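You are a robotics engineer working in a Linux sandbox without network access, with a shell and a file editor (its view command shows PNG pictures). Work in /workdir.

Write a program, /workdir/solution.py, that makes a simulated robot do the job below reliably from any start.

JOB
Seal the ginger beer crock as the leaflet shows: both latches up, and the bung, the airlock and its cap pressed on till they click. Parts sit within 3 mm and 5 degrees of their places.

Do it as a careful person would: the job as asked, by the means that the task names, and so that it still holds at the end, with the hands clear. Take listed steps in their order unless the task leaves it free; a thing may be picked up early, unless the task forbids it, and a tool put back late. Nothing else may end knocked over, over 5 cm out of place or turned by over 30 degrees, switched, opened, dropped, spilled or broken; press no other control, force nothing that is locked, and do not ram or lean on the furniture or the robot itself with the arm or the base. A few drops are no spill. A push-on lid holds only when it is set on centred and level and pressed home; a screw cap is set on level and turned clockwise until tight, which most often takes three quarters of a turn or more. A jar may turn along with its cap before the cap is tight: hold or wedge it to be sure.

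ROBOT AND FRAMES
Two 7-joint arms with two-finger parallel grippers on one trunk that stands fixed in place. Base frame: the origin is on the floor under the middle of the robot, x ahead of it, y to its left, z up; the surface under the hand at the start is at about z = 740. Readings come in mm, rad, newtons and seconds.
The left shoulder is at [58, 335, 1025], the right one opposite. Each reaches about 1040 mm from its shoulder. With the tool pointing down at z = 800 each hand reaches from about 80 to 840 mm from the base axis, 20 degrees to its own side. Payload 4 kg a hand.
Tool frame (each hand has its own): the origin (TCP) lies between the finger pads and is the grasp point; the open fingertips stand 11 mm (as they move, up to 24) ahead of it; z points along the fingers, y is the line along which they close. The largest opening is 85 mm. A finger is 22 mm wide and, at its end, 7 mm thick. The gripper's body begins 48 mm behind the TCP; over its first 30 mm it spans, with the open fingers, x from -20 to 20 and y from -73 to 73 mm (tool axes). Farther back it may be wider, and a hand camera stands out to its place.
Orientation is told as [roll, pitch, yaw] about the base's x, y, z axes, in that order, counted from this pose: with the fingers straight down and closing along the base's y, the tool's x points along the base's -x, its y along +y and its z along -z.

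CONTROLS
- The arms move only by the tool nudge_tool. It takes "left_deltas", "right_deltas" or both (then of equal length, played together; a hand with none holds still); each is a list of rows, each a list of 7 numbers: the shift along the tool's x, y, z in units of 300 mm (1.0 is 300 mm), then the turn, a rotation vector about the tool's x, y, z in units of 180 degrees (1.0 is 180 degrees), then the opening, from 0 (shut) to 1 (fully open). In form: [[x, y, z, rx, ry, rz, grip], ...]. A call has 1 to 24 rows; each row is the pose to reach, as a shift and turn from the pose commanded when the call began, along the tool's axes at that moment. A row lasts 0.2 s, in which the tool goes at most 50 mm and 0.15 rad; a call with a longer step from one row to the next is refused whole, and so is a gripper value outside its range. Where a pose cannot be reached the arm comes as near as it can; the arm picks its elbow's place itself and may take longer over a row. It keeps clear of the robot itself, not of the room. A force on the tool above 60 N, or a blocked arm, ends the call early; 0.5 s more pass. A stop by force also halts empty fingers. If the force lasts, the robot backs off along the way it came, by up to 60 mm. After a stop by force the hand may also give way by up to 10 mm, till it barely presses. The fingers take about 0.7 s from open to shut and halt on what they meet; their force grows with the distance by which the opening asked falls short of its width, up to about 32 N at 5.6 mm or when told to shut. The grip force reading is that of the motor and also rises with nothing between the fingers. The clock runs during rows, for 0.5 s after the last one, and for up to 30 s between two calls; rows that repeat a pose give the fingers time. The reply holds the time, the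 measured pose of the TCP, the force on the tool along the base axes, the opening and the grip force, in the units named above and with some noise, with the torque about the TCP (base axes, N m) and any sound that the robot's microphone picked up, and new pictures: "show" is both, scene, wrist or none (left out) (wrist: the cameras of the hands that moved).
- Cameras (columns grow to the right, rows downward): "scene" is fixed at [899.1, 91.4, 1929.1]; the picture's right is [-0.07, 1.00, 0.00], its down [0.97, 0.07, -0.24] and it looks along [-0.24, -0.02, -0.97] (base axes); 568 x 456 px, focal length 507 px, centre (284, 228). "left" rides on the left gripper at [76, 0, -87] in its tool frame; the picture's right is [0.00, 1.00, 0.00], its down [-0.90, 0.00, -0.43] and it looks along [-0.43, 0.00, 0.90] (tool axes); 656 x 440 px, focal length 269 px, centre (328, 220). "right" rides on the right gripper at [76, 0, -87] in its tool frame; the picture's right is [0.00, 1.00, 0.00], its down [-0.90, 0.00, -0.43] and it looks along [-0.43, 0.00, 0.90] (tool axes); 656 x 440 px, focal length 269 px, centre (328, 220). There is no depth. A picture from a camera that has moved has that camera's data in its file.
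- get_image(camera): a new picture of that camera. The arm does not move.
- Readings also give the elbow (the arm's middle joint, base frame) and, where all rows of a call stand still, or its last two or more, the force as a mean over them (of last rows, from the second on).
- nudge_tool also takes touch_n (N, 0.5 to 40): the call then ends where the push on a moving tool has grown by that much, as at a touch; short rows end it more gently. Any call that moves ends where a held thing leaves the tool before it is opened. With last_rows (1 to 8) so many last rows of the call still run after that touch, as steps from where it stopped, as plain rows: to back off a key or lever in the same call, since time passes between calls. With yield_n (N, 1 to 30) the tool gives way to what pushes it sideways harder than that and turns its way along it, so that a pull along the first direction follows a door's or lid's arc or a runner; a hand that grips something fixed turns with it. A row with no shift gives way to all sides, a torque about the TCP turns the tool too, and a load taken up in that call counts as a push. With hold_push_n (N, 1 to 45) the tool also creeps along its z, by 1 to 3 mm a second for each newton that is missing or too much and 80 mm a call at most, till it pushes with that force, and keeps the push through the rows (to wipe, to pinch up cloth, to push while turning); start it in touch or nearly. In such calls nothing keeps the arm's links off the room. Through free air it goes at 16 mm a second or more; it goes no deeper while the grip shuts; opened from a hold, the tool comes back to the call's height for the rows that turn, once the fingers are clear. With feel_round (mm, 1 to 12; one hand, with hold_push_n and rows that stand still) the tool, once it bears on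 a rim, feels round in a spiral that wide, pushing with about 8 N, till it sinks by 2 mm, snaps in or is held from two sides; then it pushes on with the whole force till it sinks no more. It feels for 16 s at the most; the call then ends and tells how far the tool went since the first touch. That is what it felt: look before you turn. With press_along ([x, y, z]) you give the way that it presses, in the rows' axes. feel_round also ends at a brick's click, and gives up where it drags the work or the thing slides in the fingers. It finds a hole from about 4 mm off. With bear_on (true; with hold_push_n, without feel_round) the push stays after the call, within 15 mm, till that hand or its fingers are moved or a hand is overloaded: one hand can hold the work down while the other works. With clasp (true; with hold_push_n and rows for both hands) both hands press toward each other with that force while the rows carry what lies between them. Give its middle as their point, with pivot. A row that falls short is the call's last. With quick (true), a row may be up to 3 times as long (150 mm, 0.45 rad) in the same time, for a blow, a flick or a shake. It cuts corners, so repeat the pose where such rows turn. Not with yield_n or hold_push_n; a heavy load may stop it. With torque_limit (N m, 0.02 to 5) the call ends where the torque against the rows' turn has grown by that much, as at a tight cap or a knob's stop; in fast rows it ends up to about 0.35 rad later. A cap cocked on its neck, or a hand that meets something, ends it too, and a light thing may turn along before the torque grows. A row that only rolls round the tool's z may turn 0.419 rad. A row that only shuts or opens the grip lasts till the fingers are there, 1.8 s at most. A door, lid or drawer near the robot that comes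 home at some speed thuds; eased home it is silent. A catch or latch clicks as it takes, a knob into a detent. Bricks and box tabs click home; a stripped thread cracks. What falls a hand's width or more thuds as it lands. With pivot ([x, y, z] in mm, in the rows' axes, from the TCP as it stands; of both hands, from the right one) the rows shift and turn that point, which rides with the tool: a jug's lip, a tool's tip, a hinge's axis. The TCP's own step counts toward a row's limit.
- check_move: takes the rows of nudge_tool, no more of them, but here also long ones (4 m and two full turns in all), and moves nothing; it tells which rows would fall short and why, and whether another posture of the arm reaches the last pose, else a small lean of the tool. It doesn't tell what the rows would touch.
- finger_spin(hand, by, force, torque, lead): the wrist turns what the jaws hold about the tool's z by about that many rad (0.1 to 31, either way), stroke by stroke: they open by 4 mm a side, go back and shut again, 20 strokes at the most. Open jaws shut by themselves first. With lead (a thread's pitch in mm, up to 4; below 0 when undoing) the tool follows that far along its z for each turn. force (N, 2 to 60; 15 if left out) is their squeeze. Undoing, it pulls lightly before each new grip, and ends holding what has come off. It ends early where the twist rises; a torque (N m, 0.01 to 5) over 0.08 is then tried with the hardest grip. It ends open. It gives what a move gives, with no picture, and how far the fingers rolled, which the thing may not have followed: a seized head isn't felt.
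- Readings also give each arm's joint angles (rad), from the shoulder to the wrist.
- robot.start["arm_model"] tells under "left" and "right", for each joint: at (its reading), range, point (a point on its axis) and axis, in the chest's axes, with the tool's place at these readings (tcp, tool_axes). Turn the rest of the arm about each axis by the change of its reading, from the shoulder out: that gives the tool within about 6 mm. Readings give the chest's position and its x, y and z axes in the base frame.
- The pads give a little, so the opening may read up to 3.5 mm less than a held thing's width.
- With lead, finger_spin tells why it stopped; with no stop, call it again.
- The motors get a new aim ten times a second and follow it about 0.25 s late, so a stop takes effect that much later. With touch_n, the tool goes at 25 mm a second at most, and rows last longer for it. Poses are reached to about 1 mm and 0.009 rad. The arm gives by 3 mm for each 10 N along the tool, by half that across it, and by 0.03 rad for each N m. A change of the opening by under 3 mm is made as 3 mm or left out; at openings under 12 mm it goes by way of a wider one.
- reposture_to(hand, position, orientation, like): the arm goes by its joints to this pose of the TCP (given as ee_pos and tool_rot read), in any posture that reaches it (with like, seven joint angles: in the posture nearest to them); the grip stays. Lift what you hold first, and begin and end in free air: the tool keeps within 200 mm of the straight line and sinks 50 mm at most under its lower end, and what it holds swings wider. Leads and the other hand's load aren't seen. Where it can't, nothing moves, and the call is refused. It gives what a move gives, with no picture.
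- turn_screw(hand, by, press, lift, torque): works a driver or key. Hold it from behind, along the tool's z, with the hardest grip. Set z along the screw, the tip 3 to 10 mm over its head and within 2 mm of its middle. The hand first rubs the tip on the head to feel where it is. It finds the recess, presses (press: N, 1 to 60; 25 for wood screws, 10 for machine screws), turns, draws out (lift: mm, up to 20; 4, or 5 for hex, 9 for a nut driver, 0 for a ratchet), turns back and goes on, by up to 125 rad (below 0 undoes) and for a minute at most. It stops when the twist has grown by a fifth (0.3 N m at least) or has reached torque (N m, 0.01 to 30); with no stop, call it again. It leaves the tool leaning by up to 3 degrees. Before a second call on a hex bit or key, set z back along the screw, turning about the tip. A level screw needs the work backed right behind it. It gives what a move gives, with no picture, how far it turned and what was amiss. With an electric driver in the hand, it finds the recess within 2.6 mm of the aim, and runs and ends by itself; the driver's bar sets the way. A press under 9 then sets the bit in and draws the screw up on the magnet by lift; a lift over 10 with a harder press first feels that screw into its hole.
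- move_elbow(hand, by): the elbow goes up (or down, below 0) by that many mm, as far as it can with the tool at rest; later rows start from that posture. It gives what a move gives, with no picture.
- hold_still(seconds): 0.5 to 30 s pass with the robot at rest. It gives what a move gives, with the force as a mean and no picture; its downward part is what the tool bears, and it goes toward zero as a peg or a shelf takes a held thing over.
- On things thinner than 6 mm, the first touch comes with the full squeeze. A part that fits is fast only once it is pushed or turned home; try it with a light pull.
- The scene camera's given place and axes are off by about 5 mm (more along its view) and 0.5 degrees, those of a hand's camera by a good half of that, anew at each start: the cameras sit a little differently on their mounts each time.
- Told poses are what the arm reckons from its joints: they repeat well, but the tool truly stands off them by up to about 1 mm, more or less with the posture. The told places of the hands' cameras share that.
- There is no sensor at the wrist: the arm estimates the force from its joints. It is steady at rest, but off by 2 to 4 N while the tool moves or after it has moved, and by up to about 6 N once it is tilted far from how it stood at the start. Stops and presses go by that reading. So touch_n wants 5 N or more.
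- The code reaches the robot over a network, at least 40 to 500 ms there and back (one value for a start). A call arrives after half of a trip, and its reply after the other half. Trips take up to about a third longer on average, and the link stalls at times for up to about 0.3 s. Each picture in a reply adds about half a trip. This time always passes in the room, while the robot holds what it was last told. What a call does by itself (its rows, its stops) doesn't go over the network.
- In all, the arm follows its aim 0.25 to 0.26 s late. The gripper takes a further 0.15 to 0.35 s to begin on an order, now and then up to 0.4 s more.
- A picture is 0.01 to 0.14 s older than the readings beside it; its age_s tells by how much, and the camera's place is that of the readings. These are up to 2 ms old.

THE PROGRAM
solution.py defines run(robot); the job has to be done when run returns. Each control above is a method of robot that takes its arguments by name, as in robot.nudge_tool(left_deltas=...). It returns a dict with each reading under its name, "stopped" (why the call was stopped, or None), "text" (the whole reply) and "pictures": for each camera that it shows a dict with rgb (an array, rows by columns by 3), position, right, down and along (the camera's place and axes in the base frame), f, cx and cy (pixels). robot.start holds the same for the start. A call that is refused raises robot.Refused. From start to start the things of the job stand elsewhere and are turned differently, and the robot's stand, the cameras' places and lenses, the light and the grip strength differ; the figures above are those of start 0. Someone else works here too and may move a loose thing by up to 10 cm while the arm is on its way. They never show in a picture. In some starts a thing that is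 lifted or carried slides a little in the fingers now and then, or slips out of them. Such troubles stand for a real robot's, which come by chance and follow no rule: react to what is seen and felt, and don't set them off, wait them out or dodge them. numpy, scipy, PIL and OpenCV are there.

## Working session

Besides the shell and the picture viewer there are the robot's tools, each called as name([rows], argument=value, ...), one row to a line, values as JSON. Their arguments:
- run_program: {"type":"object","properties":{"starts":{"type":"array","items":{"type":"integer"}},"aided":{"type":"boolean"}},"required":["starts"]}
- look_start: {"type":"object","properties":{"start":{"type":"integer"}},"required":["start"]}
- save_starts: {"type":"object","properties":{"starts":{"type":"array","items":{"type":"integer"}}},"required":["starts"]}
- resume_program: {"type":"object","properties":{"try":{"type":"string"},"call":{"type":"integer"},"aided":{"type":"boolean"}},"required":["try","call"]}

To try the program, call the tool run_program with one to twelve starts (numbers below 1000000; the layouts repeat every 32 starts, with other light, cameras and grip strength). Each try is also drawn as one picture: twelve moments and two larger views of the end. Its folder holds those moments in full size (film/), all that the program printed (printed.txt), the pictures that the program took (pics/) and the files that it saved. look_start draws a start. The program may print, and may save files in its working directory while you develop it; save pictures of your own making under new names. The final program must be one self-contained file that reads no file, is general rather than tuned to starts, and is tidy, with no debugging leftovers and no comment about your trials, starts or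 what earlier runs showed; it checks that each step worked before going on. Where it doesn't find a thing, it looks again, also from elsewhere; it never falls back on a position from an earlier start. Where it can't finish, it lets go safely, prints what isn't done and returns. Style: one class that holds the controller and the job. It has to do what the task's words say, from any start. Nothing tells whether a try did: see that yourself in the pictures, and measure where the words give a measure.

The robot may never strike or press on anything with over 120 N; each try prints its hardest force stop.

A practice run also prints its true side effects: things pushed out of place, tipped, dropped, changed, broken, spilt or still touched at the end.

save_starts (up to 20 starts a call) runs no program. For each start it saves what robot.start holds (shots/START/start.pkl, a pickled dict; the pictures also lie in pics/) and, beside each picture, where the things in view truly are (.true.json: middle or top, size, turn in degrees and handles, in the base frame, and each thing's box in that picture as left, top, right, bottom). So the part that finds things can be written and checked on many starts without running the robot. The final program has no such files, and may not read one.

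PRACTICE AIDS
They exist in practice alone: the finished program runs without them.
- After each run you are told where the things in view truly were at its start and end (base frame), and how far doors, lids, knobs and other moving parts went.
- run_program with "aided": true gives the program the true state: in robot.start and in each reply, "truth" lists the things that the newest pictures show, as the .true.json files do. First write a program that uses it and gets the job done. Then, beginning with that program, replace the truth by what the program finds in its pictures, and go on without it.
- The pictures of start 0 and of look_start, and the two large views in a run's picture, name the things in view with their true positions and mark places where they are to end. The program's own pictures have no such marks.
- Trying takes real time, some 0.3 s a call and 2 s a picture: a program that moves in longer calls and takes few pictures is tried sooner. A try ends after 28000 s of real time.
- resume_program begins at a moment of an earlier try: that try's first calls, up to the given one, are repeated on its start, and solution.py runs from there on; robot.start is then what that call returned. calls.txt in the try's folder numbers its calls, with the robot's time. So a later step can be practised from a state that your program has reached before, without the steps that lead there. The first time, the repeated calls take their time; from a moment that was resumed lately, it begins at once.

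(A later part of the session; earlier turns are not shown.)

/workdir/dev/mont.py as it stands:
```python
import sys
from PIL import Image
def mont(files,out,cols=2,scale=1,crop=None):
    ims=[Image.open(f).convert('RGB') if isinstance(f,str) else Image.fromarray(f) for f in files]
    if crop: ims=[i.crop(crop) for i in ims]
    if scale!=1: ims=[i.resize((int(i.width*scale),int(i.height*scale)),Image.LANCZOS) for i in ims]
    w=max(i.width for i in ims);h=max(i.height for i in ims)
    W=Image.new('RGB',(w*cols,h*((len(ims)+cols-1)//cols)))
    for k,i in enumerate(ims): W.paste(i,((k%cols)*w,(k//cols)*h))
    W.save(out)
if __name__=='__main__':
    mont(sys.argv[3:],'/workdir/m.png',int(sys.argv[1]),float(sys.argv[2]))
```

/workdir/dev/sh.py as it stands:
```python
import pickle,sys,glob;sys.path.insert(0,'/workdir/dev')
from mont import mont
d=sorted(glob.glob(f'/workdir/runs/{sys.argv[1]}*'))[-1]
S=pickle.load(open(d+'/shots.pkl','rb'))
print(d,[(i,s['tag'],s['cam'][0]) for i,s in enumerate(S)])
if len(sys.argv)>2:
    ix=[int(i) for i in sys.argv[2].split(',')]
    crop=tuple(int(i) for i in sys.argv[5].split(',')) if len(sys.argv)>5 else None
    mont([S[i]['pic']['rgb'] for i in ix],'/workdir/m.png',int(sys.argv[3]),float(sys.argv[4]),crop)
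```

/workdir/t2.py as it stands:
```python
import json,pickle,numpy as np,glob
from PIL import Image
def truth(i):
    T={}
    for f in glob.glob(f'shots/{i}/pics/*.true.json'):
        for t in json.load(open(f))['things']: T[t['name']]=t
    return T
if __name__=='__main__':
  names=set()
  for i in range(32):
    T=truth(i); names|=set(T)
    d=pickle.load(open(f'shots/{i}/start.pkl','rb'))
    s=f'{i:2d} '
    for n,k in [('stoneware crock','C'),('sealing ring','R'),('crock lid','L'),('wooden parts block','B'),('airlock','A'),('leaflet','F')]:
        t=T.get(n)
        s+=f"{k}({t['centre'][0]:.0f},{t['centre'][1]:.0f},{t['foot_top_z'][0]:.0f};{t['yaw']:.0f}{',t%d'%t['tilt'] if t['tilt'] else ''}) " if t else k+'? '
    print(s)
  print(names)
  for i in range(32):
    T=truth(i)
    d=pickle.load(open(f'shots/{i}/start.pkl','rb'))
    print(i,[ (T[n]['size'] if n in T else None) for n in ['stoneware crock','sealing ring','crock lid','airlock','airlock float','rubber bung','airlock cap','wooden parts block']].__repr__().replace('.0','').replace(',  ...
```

View /workdir/m.png

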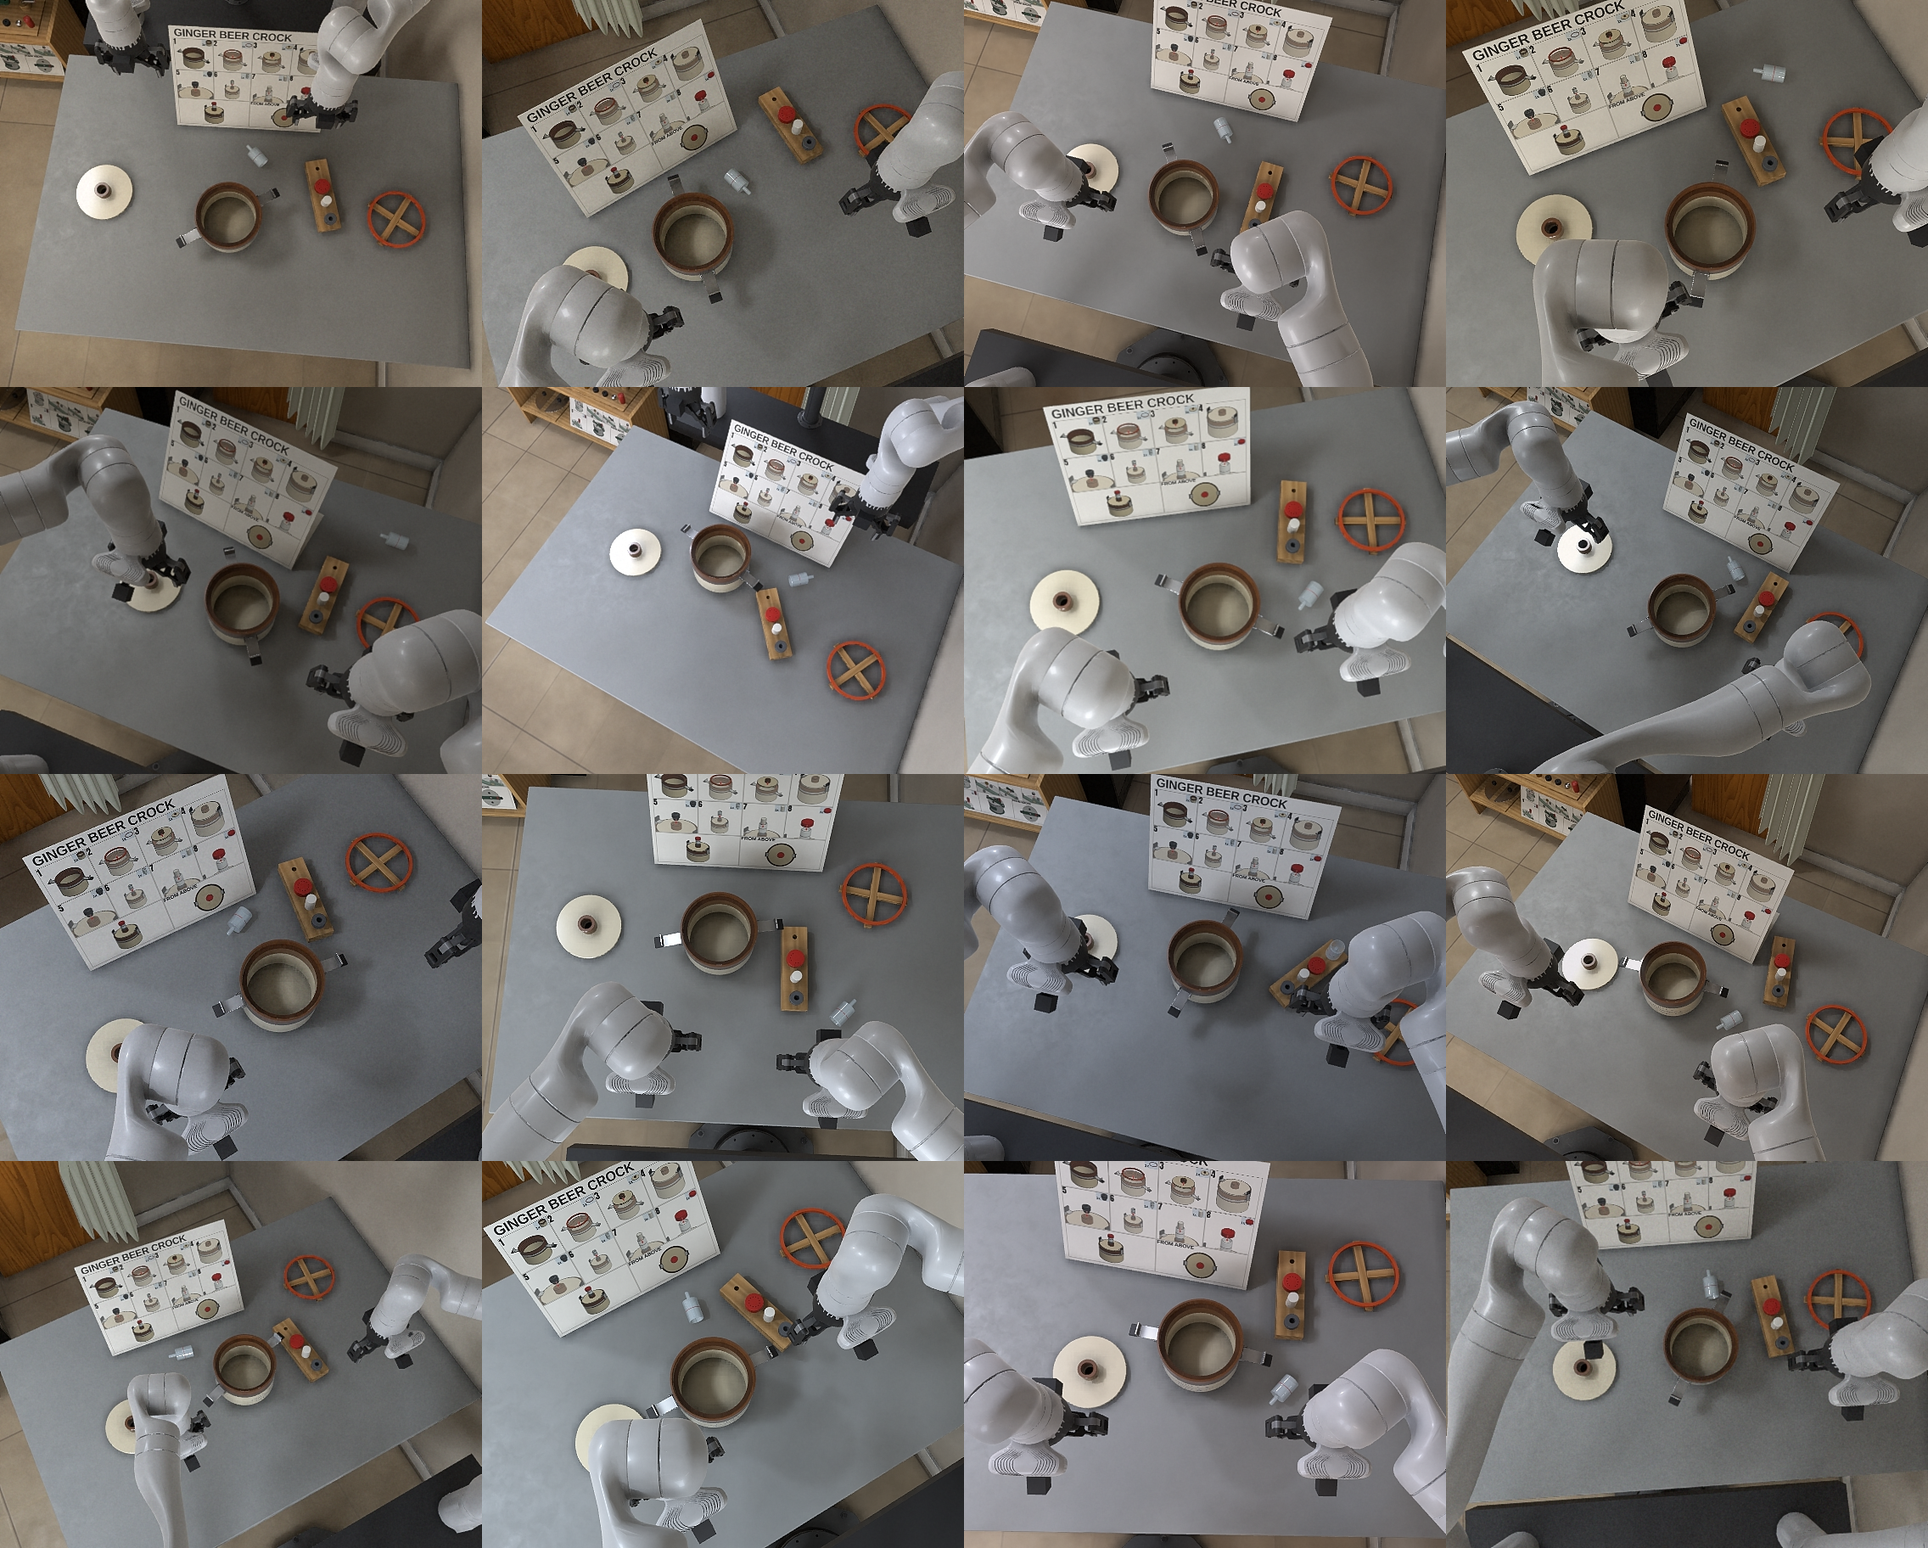

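View /workdir/m2.png

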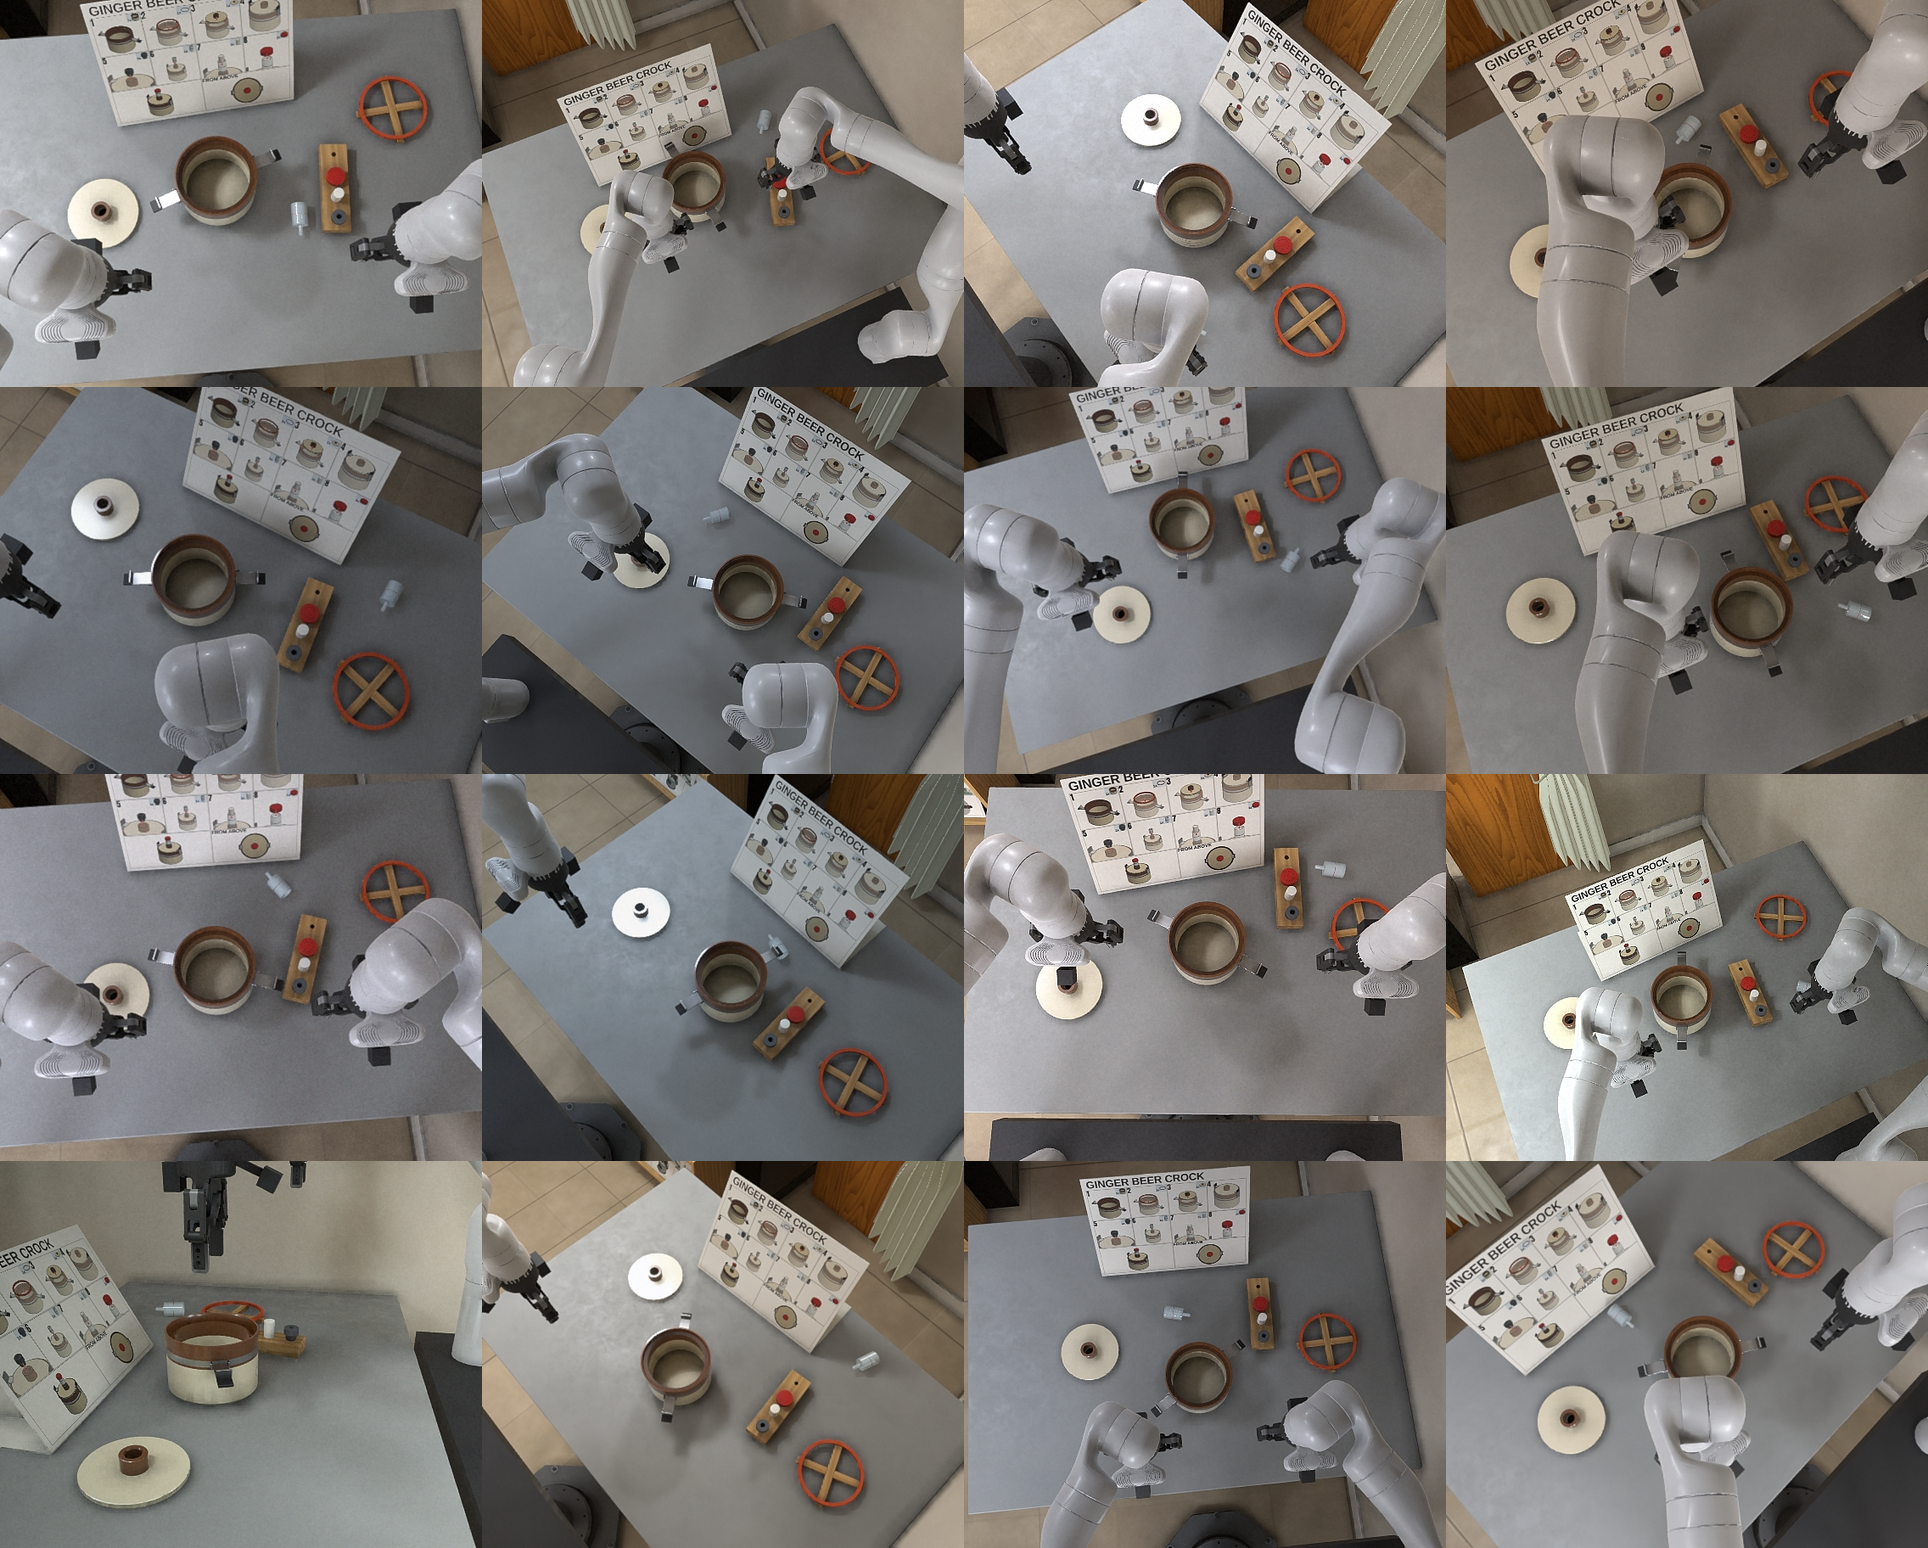

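```bash
cd /workdir && for r in 004 005 006 007 008 010 011; do python3 dev/sh.py $r; done; python3 dev/sh.py 010 1,2,3,4,5,6,7,8,9 3 1 >/dev/null
```

```text
/workdir/runs/004_start6 [(0, '', 's'), (1, 'lid', 'l'), (2, 'lid', 'l'), (3, 'crock', 'l'), (4, 'crock', 'l'), (5, 'latch', 'l'), (6, 'latch', 'l'), (7, 'ring', 'r'), (8, 'ring', 'r'), (9, 'block', 'r'), (10, 'block', 'r'), (11, 'block', 'r'), (12, 'airlock', 'r'), (13, 'airlock', 'r'), (14, 'leaflet', 'r')]
/workdir/runs/005_start20 [(0, '', 's'), (1, '', 'l'), (2, '', 'r'), (3, 'crock', 'l'), (4, 'crock', 'l'), (5, 'crock', 'l'), (6, 'crock', 'l'), (7, 'lid', 'l'), (8, 'lid', 'l'), (9, 'lid', 'l'), (10, 'crock', 'r'), (11, 'crock', 'r'), (12, 'latch', 'r'), (13, 'latch', 'r'), (14, 'block', 'r'), (15, 'block', 'r'), (16, 'block', 'r'), (17, 'ring', 'r'), (18, 'ring', 'r')]
/workdir/runs/006_start19 [(0, '', 's'), (1, '', 'r'), (2, '', 'r'), (3, '', 'r'), (4, '', 'r'), (5, 'over', 'r'), (6, 'side', 'l'), (7, 'down', 'r'), (8, 'side', 'l'), (9, 'after', 'r')]
/workdir/runs/007_start19 [(0, '', 's'), (1, '', 'l'), (2, 'lidgrip', 'l'), (3, 'over', 'l'), (4, 'down', 'l'), (5, 'lid on', 'l'), (6, 'pre', 'l'), (7, 'latchgrip', 'l'), (8, '90', 'l'), (9, '75', 'l'), (10, '60', 'l'), (11, '45', 'l'), (12, '30', 'l'), (13, '20', 'l'), (14, '15', 'l'), (15, '10', 'l'), (16, '7', 'l'), (17, '4', 'l'), (18, '2', 'l'), (19, '0', 'l'), (20, '-2', 'l'), (21, '-4', 'l'), (22, '', 'l')]
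/workdir/runs/008_start19 [(0, '', 's'), (1, 'pre', 'r'), (2, 'latchgrip', 'r'), (3, 'latched', 'r'), (4, 'bung', 'r'), (5, 'bunggrip', 'r'), (6, 'over', 'r'), (7, 'touch', 'r'), (8, '', 'r'), (9, '', 'r'), (10, '', 'r'), (11, '', 'r'), (12, '', 'r'), (13, '', 'r'), (14, '', 'r'), (15, '', 'r'), (16, 'bung in', 'r')]
/workdir/runs/010_start19 [(0, '', 's'), (1, 'turned', 'r'), (2, 'over', 'r'), (3, 'side', 'l'), (4, 'touch', 'r'), (5, 'side', 'l'), (6, '', 'r'), (7, '', 'r'), (8, 'side', 'l'), (9, 'done', 'r')]
/workdir/runs/011_start19 [(0, '', 's'), (1, 'float', 'r'), (2, 'floatgrip', 'r'), (3, 'over', 'r'), (4, 'touch', 'r'), (5, 'side', 'l'), (6, 'float in', 'r'), (7, 'side', 'l'), (8, 'cap', 'r'), (9, 'capgrip', 'r'), (10, 'over', 'r'), (11, 'touch', 'r'), (12, '', 'r'), (13, '', 'r'), (14, '', 'r'), (15, 'done', 'r'), (16, 'side', 'l')]
```

View /workdir/m.png

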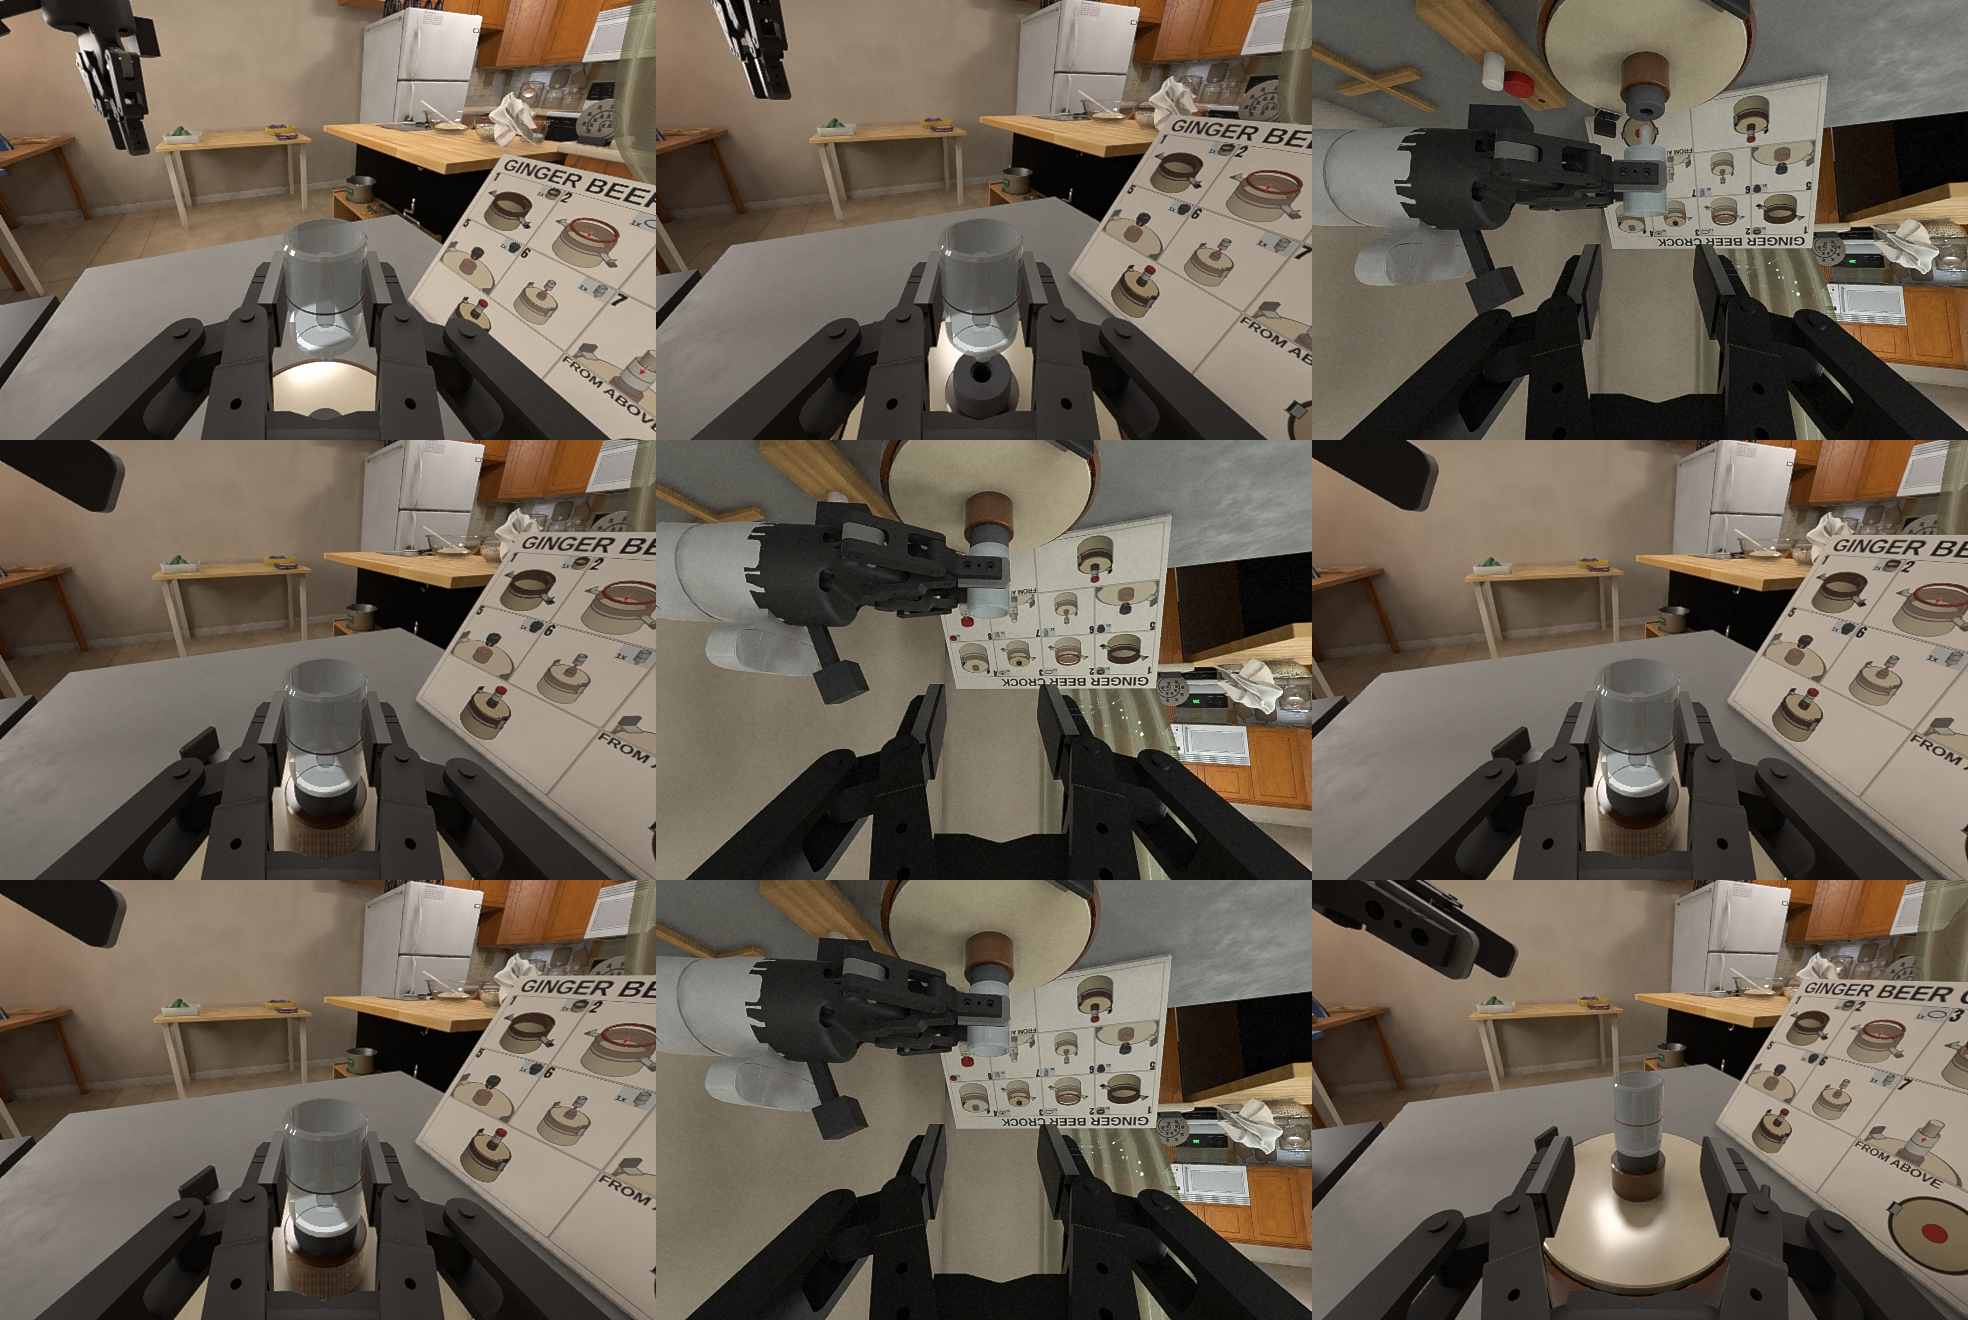

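```bash
cd /workdir && python3 - <<'E'
import pickle,sys,glob
sys.path.insert(0,'dev')
from mont import mont
L=lambda r:pickle.load(open(glob.glob(f'runs/{r}*')[0]+'/shots.pkl','rb'))
sel=[('006',1),('006',4),('006',5),('006',9),('007',1),('007',3),('007',5),('007',6),('008',4),('008',6),('008',16),('011',1),('011',3),('011',6),('011',10),('011',15),('004',12),('004',13)]
mont([L(r)[i]['pic']['rgb'] for r,i in sel],'m.png',3,.95)
E
```

```text
(no output)
```

View /workdir/m.png

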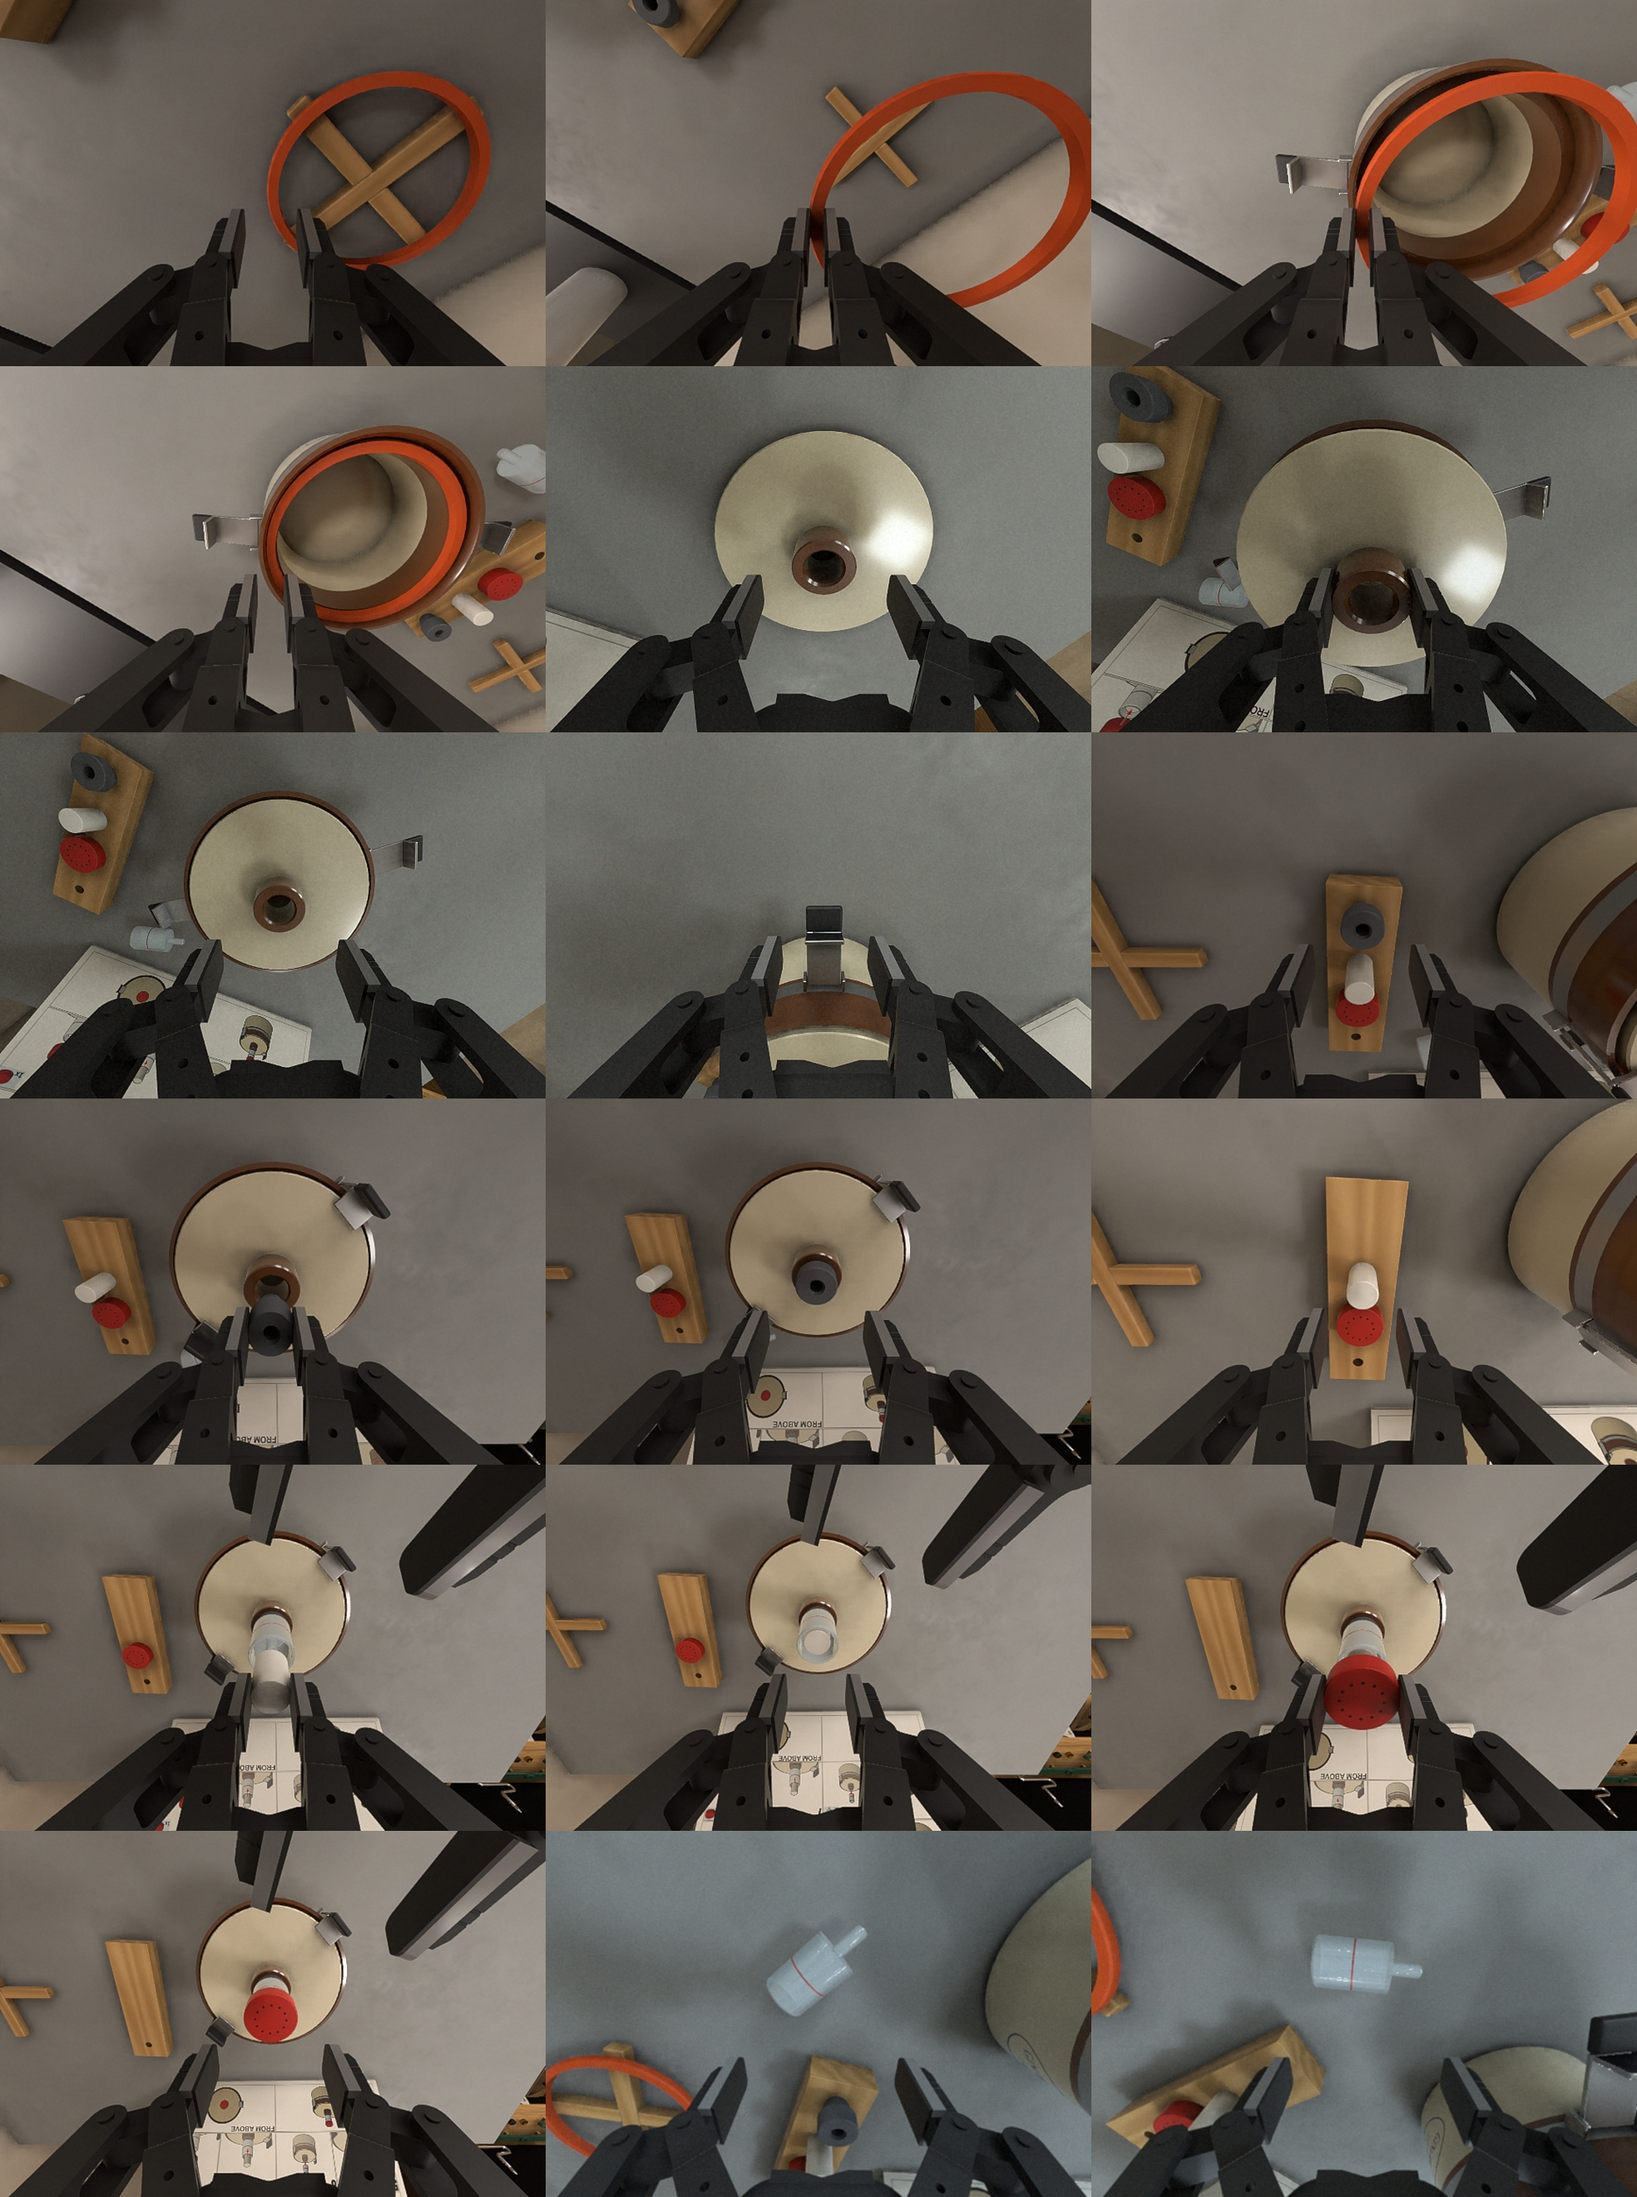

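```bash
cd /workdir && python3 - <<'E'
import pickle,numpy as np,json
d=pickle.load(open('shots/19/start.pkl','rb'))
print([k for k in d])
m=d['arm_model']['right']
for k in m: print(k,m[k])
print({k:v for k,v in d['pictures']['right'].items() if k!='rgb'}, type(d['pictures']['right']['rgb']))
print(d['text'][:1500])
import t2
for n,t in t2.truth(19).items(): print(n,t)
E
cat runs/011_start19/printed.txt | cut -c1-420 | head -50; tail -5 runs/011_start19/calls.txt | cut -c1-300; python3 -c "import scipy,numpy,cv2,sys;print(scipy.__version__,numpy.__version__,cv2.__version__,sys.version)"
```

```text
['stopped', 'text', 't', 'left_ee_pos', 'left_tool_rot', 'left_force', 'left_wrist_torque', 'left_gripper_width', 'left_finger_force', 'left_joint angles', 'left_elbow', 'right_ee_pos', 'right_tool_rot', 'right_force', 'right_wrist_torque', 'right_gripper_width', 'right_finger_force', 'right_joint angles', 'right_elbow', 'chest position', 'chest axes', 'pictures', 'arm_model']
at [-0.51644, 0.3077, -1.13115, 1.56521, 0.27978, 1.44496, 2.50943]
range [[-3.05433, 3.05433], [-2.19911, 2.19911], [-3.05433, 3.05433], [0.03491, 2.53073], [-3.05433, 3.05433], [-2.04204, 2.04204], [-3.05433, 3.05433]]
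point [[60.0, -330.0, -128.4], [57.3, -334.7, 0.0], [109.6, -371.7, 200.5], [161.6, -398.1, 402.7], [325.1, -270.9, 378.7], [409.8, -208.7, 365.6], [410.0, -208.4, 198.2]]
axis [[0.0, 0.0, 1.0], [0.4937, 0.8696, 0.0], [-0.2634, 0.1495, -0.953], [-0.5398, 0.7959, 0.2741], [-0.801, -0.5858, 0.1236], [-0.5903, 0.8072, 0.0], [-0.0016, -0.0012, 1.0]]
slides [False, False, False, False, False, False, False]
tcp [410.2, -208.2, 56.1]
tool_axes [[-1.0, 0.0007, -0.0016], [0.0007, 1.0, 0.0012], [0.0016, 0.0012, -1.0]]
{'position': array([ 333.1, -208.1, 1167.2]), 'right': array([0.0013, 1.    , 0.    ]), 'down': array([ 0.9016, -0.0011,  0.4326]), 'along': array([ 4.326e-01, -5.000e-04, -9.016e-01]), 'f': 268.6, 'cx': 328.0, 'cy': 220.0, 'age_s': 0.03} <class 'numpy.ndarray'>
t: 0.0
left_ee_pos: [441.3, 129.2, 1104.3]
left_tool_rot: [0.0, 0.0, 0.0]
left_force: [0.0, 0.0, 0.0]
left_wrist_torque: [0.0, 0.0, 0.0]
left_gripper_width: 85.1
left_finger_force: 0.0
left_joint angles: [0.14, 0.323, -0.499, 1.325, 0.154, 1.532, 2.519]
left_elbow: [189.8, 317.9, 1425.1]
right_ee_pos: [410.2, -208.2, 1080.8]
right_tool_rot: [0.002, -0.002, 0.0]
right_force: [0.0, 0.0, 0.0]
right_wrist_torque: [0.0, 0.0, 0.0]
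right_gripper_width: 85.1
right_finger_force: 0.0
right_joint angles: [-0.517, 0.307, -1.131, 1.566, 0.279, 1.445, 2.51]
right_elbow: [162.0, -398.0, 1427.9]
chest position: [-0.1, -0.2, 1025.0]
chest axes: [[1.0, 0.0, 0.0], [0.0, 1.0, 0.0], [0.0, 0.0, 1.0]]
stoneware crock {'name': 'stoneware crock', 'centre': [536.0, -15.0, 799.0], 'size': [190.0, 172.0, 118.0], 'yaw': 134.0, 'tilt': 0, 'foot_top_z': [740.0, 858.0], 'box': [165, 149, 297, 276]}
sealing ring {'name': 'sealing ring', 'centre': [592.0, -474.0, 756.0], 'size': [159.0, 159.0, 8.0], 'yaw': -90.0, 'tilt': 0, 'foot_top_z': [752.0, 760.0], 'box': [0, 190, 50, 265]}
crock lid {'name': 'crock lid', 'centre': [618.0, 286.0, 757.0], 'size': [159.0, 159.0, 34.0], 'yaw': -51.0, 'tilt': 0, 'foot_top_z': [740.0, 774.0], 'box': [371, 198, 456, 273]}
airlock float {'name': 'airlock float', 'centre': [582.0, -228.0, 787.0], 'size': [23.0, 23.0, 37.0], 'yaw': -93.0, 'tilt': 0, 'foot_top_z': [769.0, 806.0], 'box': [106, 220, 135, 242]}
rubber bung {'name': 'rubber bung', 'centre': [532.0, -226.0, 783.0], 'size': [32.0, 30.0, 28.0], 'yaw': -93.0, 'tilt': 0, 'foot_top_z': [769.0, 797.0], 'box': [98, 194, 127, 215]}
airlock {'name': 'airlock', 'centre': [716.0, -119.0, 757.0], 'size': [35.0, 35.0, 72.0], 'yaw': -68.0, 'tilt': 90, 'foot_top_z': [740.0, 775.0], 'box': [186, 277, 197, 291]}
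airlock cap {'name': 'airlock cap', 'centre': [627.0, -230.0, 776.0], 'size': [42.0, 42.0, 15.0], 'yaw': -93.0, 'tilt': 0, 'foot_top_z': [769.0, 784.0], 'box': [118, 238, 147, 262]}
right crock latch {'name': 'right crock latch', 'centre': [451.0, 76.0, 821.0], 'handles': [[440.0, 87.0, 816.0]], 'moves': 'turns', 'axis': [-0.73, -0.69, 0.0], 'pivot': [474.0, 51.0, 825.0], 'now': 100.0, 'shut_open': [0.0, 100.0], 'box': [267, 138, 312, 183]}
left crock latch {'name': 'left crock latch', 'centre': [622.0, -105.0, 821.0], 'handles': [[632.0, -116.0, 816.0]], 'moves': 'turns', 'axis': [0.73, 0.69, 0.0], 'pivot': [599.0, -80.0, 825.0], 'now': 100.0, 'shut_open': [0.0, 100.0], 'box': [175, 255, 198, 275]}
wooden parts block {'name': 'wooden parts block', 'centre': [607.0, -229.0, 754.0], 'size': [60.0, 200.0, 29.0], 'yaw': -93.0, 'tilt': 0, 'foot_top_z': [740.0, 769.0], 'box': [98, 180, 169, 283]}
1 207.1 [498. -76. 998.] [-0.03 -0.   -0.04 -0.    0.01  0.03  0.  ] 
2 208.5 [494. -88. 957.] [ 0.01  0.    0.02  0.   -0.01 -0.01  0.01] 
3 210.0 [ 506. -125.  932.] [-0.03 -0.01 -0.05 -0.    0.02  0.02 -0.01] 
4 211.5 [ 537. -178.  942.] [ 0.01  0.01  0.02  0.   -0.01 -0.01  0.  ] 
5 213.0 [ 582. -228. 1000.] [-0.01 -0.01 -0.02 -0.    0.01  0.   -0.01] 
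grip t 218.2 [582.0, -228.0, 818.9] [-0.002, 0.0, 0.002] F [-1.1, 1.1, 0.5] M [-0.14, -0.24, 0.17] w 22.9 ff 9.7 
     airlock float [582.0, -228.0, 787.0] tilt 0 yaw -93.0 [769.0, 806.0] 
     airlock float [537.0, -15.0, 979.0] tilt 0 yaw -93.0 [960.0, 997.0] 
touch t 225.4 [536.9, -15.4, 974.5] [-0.002, 0.0, 0.002] F [-0.6, 1.8, -0.3] M [-0.19, -0.12, 0.13] w 22.9 ff 9.9 
     airlock float [537.0, -16.0, 943.0] tilt 0 yaw -93.0 [925.0, 962.0] 
open t 227.0 [536.9, -15.6, 974.6] [-0.002, 0.0, 0.002] F [-0.6, 1.8, -0.3] M [-0.19, -0.11, 0.13] w 34.4 ff 0.0 
     airlock float [537.0, -16.0, 925.0] tilt 0 yaw -94.0 [906.0, 943.0] 
grip t 235.1 [627.2, -230.1, 793.7] [0.0, 0.002, 0.002] F [-1.9, 1.6, 0.9] M [-0.18, -0.39, 0.16] w 42.2 ff 33.8 
     airlock cap [627.0, -230.0, 777.0] tilt 0 yaw -93.0 [769.0, 784.0] 
     airlock cap [537.0, -15.0, 977.0] tilt 0 yaw -93.0 [970.0, 985.0] 
  ! stopped in row 10 (right hand): the force on the tool changed by as much as was asked; the commanded pose now lies on the row's line, as far along as the tool got [ 0.2 -0.1  9.5] stopped in row 10 (right hand): the force on the tool changed by as much as was asked
touch t 243.1 [537.2, -15.1, 964.5] [0.0, 0.002, 0.002] F [-1.0, 1.5, 2.6] M [-0.17, -0.04, 0.24] w 42.2 ff 33.7 stopped in row 10 (right hand): the force on the tool changed by as much as was asked
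     airlock cap [537.0, -15.0, 947.0] tilt 0 yaw -93.0 [940.0, 955.0] 
  ! None [ 0.3  0.2 -0.2] 
press 8 t 244.9 [537.5, -14.9, 964.3] [0.001, 0.0, 0.002] F [-2.0, 1.2, 8.3] M [-0.19, -0.02, 0.25] w 42.2 ff 33.9 
     airlock cap [538.0, -15.0, 947.0] tilt 0 yaw -93.0 [939.0, 954.0] 
  ! None [ 0.2  0.2 -0.2] 
press 12 t 246.8 [537.7, -14.7, 964.1] [0.003, -0.002, 0.003] F [-3.4, 0.5, 12.8] M [-0.19, 0.0, 0.25] w 42.2 ff 33.7 
     airlock cap [538.0, -15.0, 947.0] tilt 0 yaw -93.0 [939.0, 954.0] 
  ! None [-0.6 -0.2 -0.9] heard: snap
press 18 t 248.6 [537.1, -14.9, 963.2] [0.003, -0.002, 0.003] F [-4.3, 0.0, 17.5] M [-0.26, 0.07, 0.21] w 42.2 ff 33.8 heard: snap
     airlock cap [537.0, -15.0, 946.0] tilt 0 yaw -93.0 [938.0, 953.0] 
  ! None [-0.2  0.3 -9.8] 
     airlock cap [537.0, -15.0, 946.0] tilt 0 yaw -93.0 [938.0, 953.0] 
     airlock float [538.0, -16.0, 925.0] tilt 0 yaw -94.0 [906.0, 943.0] 
     airlock [537.0, -15.0, 914.0] tilt 0 yaw -112.0 [878.0, 950.0] 
     rubber bung [537.0, -15.0, 886.0] tilt 0 yaw -93.0 [872.0, 900.0] 
     stoneware crock [537.0, -14.0, 799.0] tilt 0 yaw 134.0 [740.0, 858.0] 
189 248.7 s get_image
190 250.5 s nudge_tool
191 251.6 s nudge_tool
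192 251.7 s get_image
193 251.7 s get_image
1.16.1 2.3.5 4.12.0 3.13.15 (main, Aug  5 2026, 12:25:43) [GCC 15.3.0]
```

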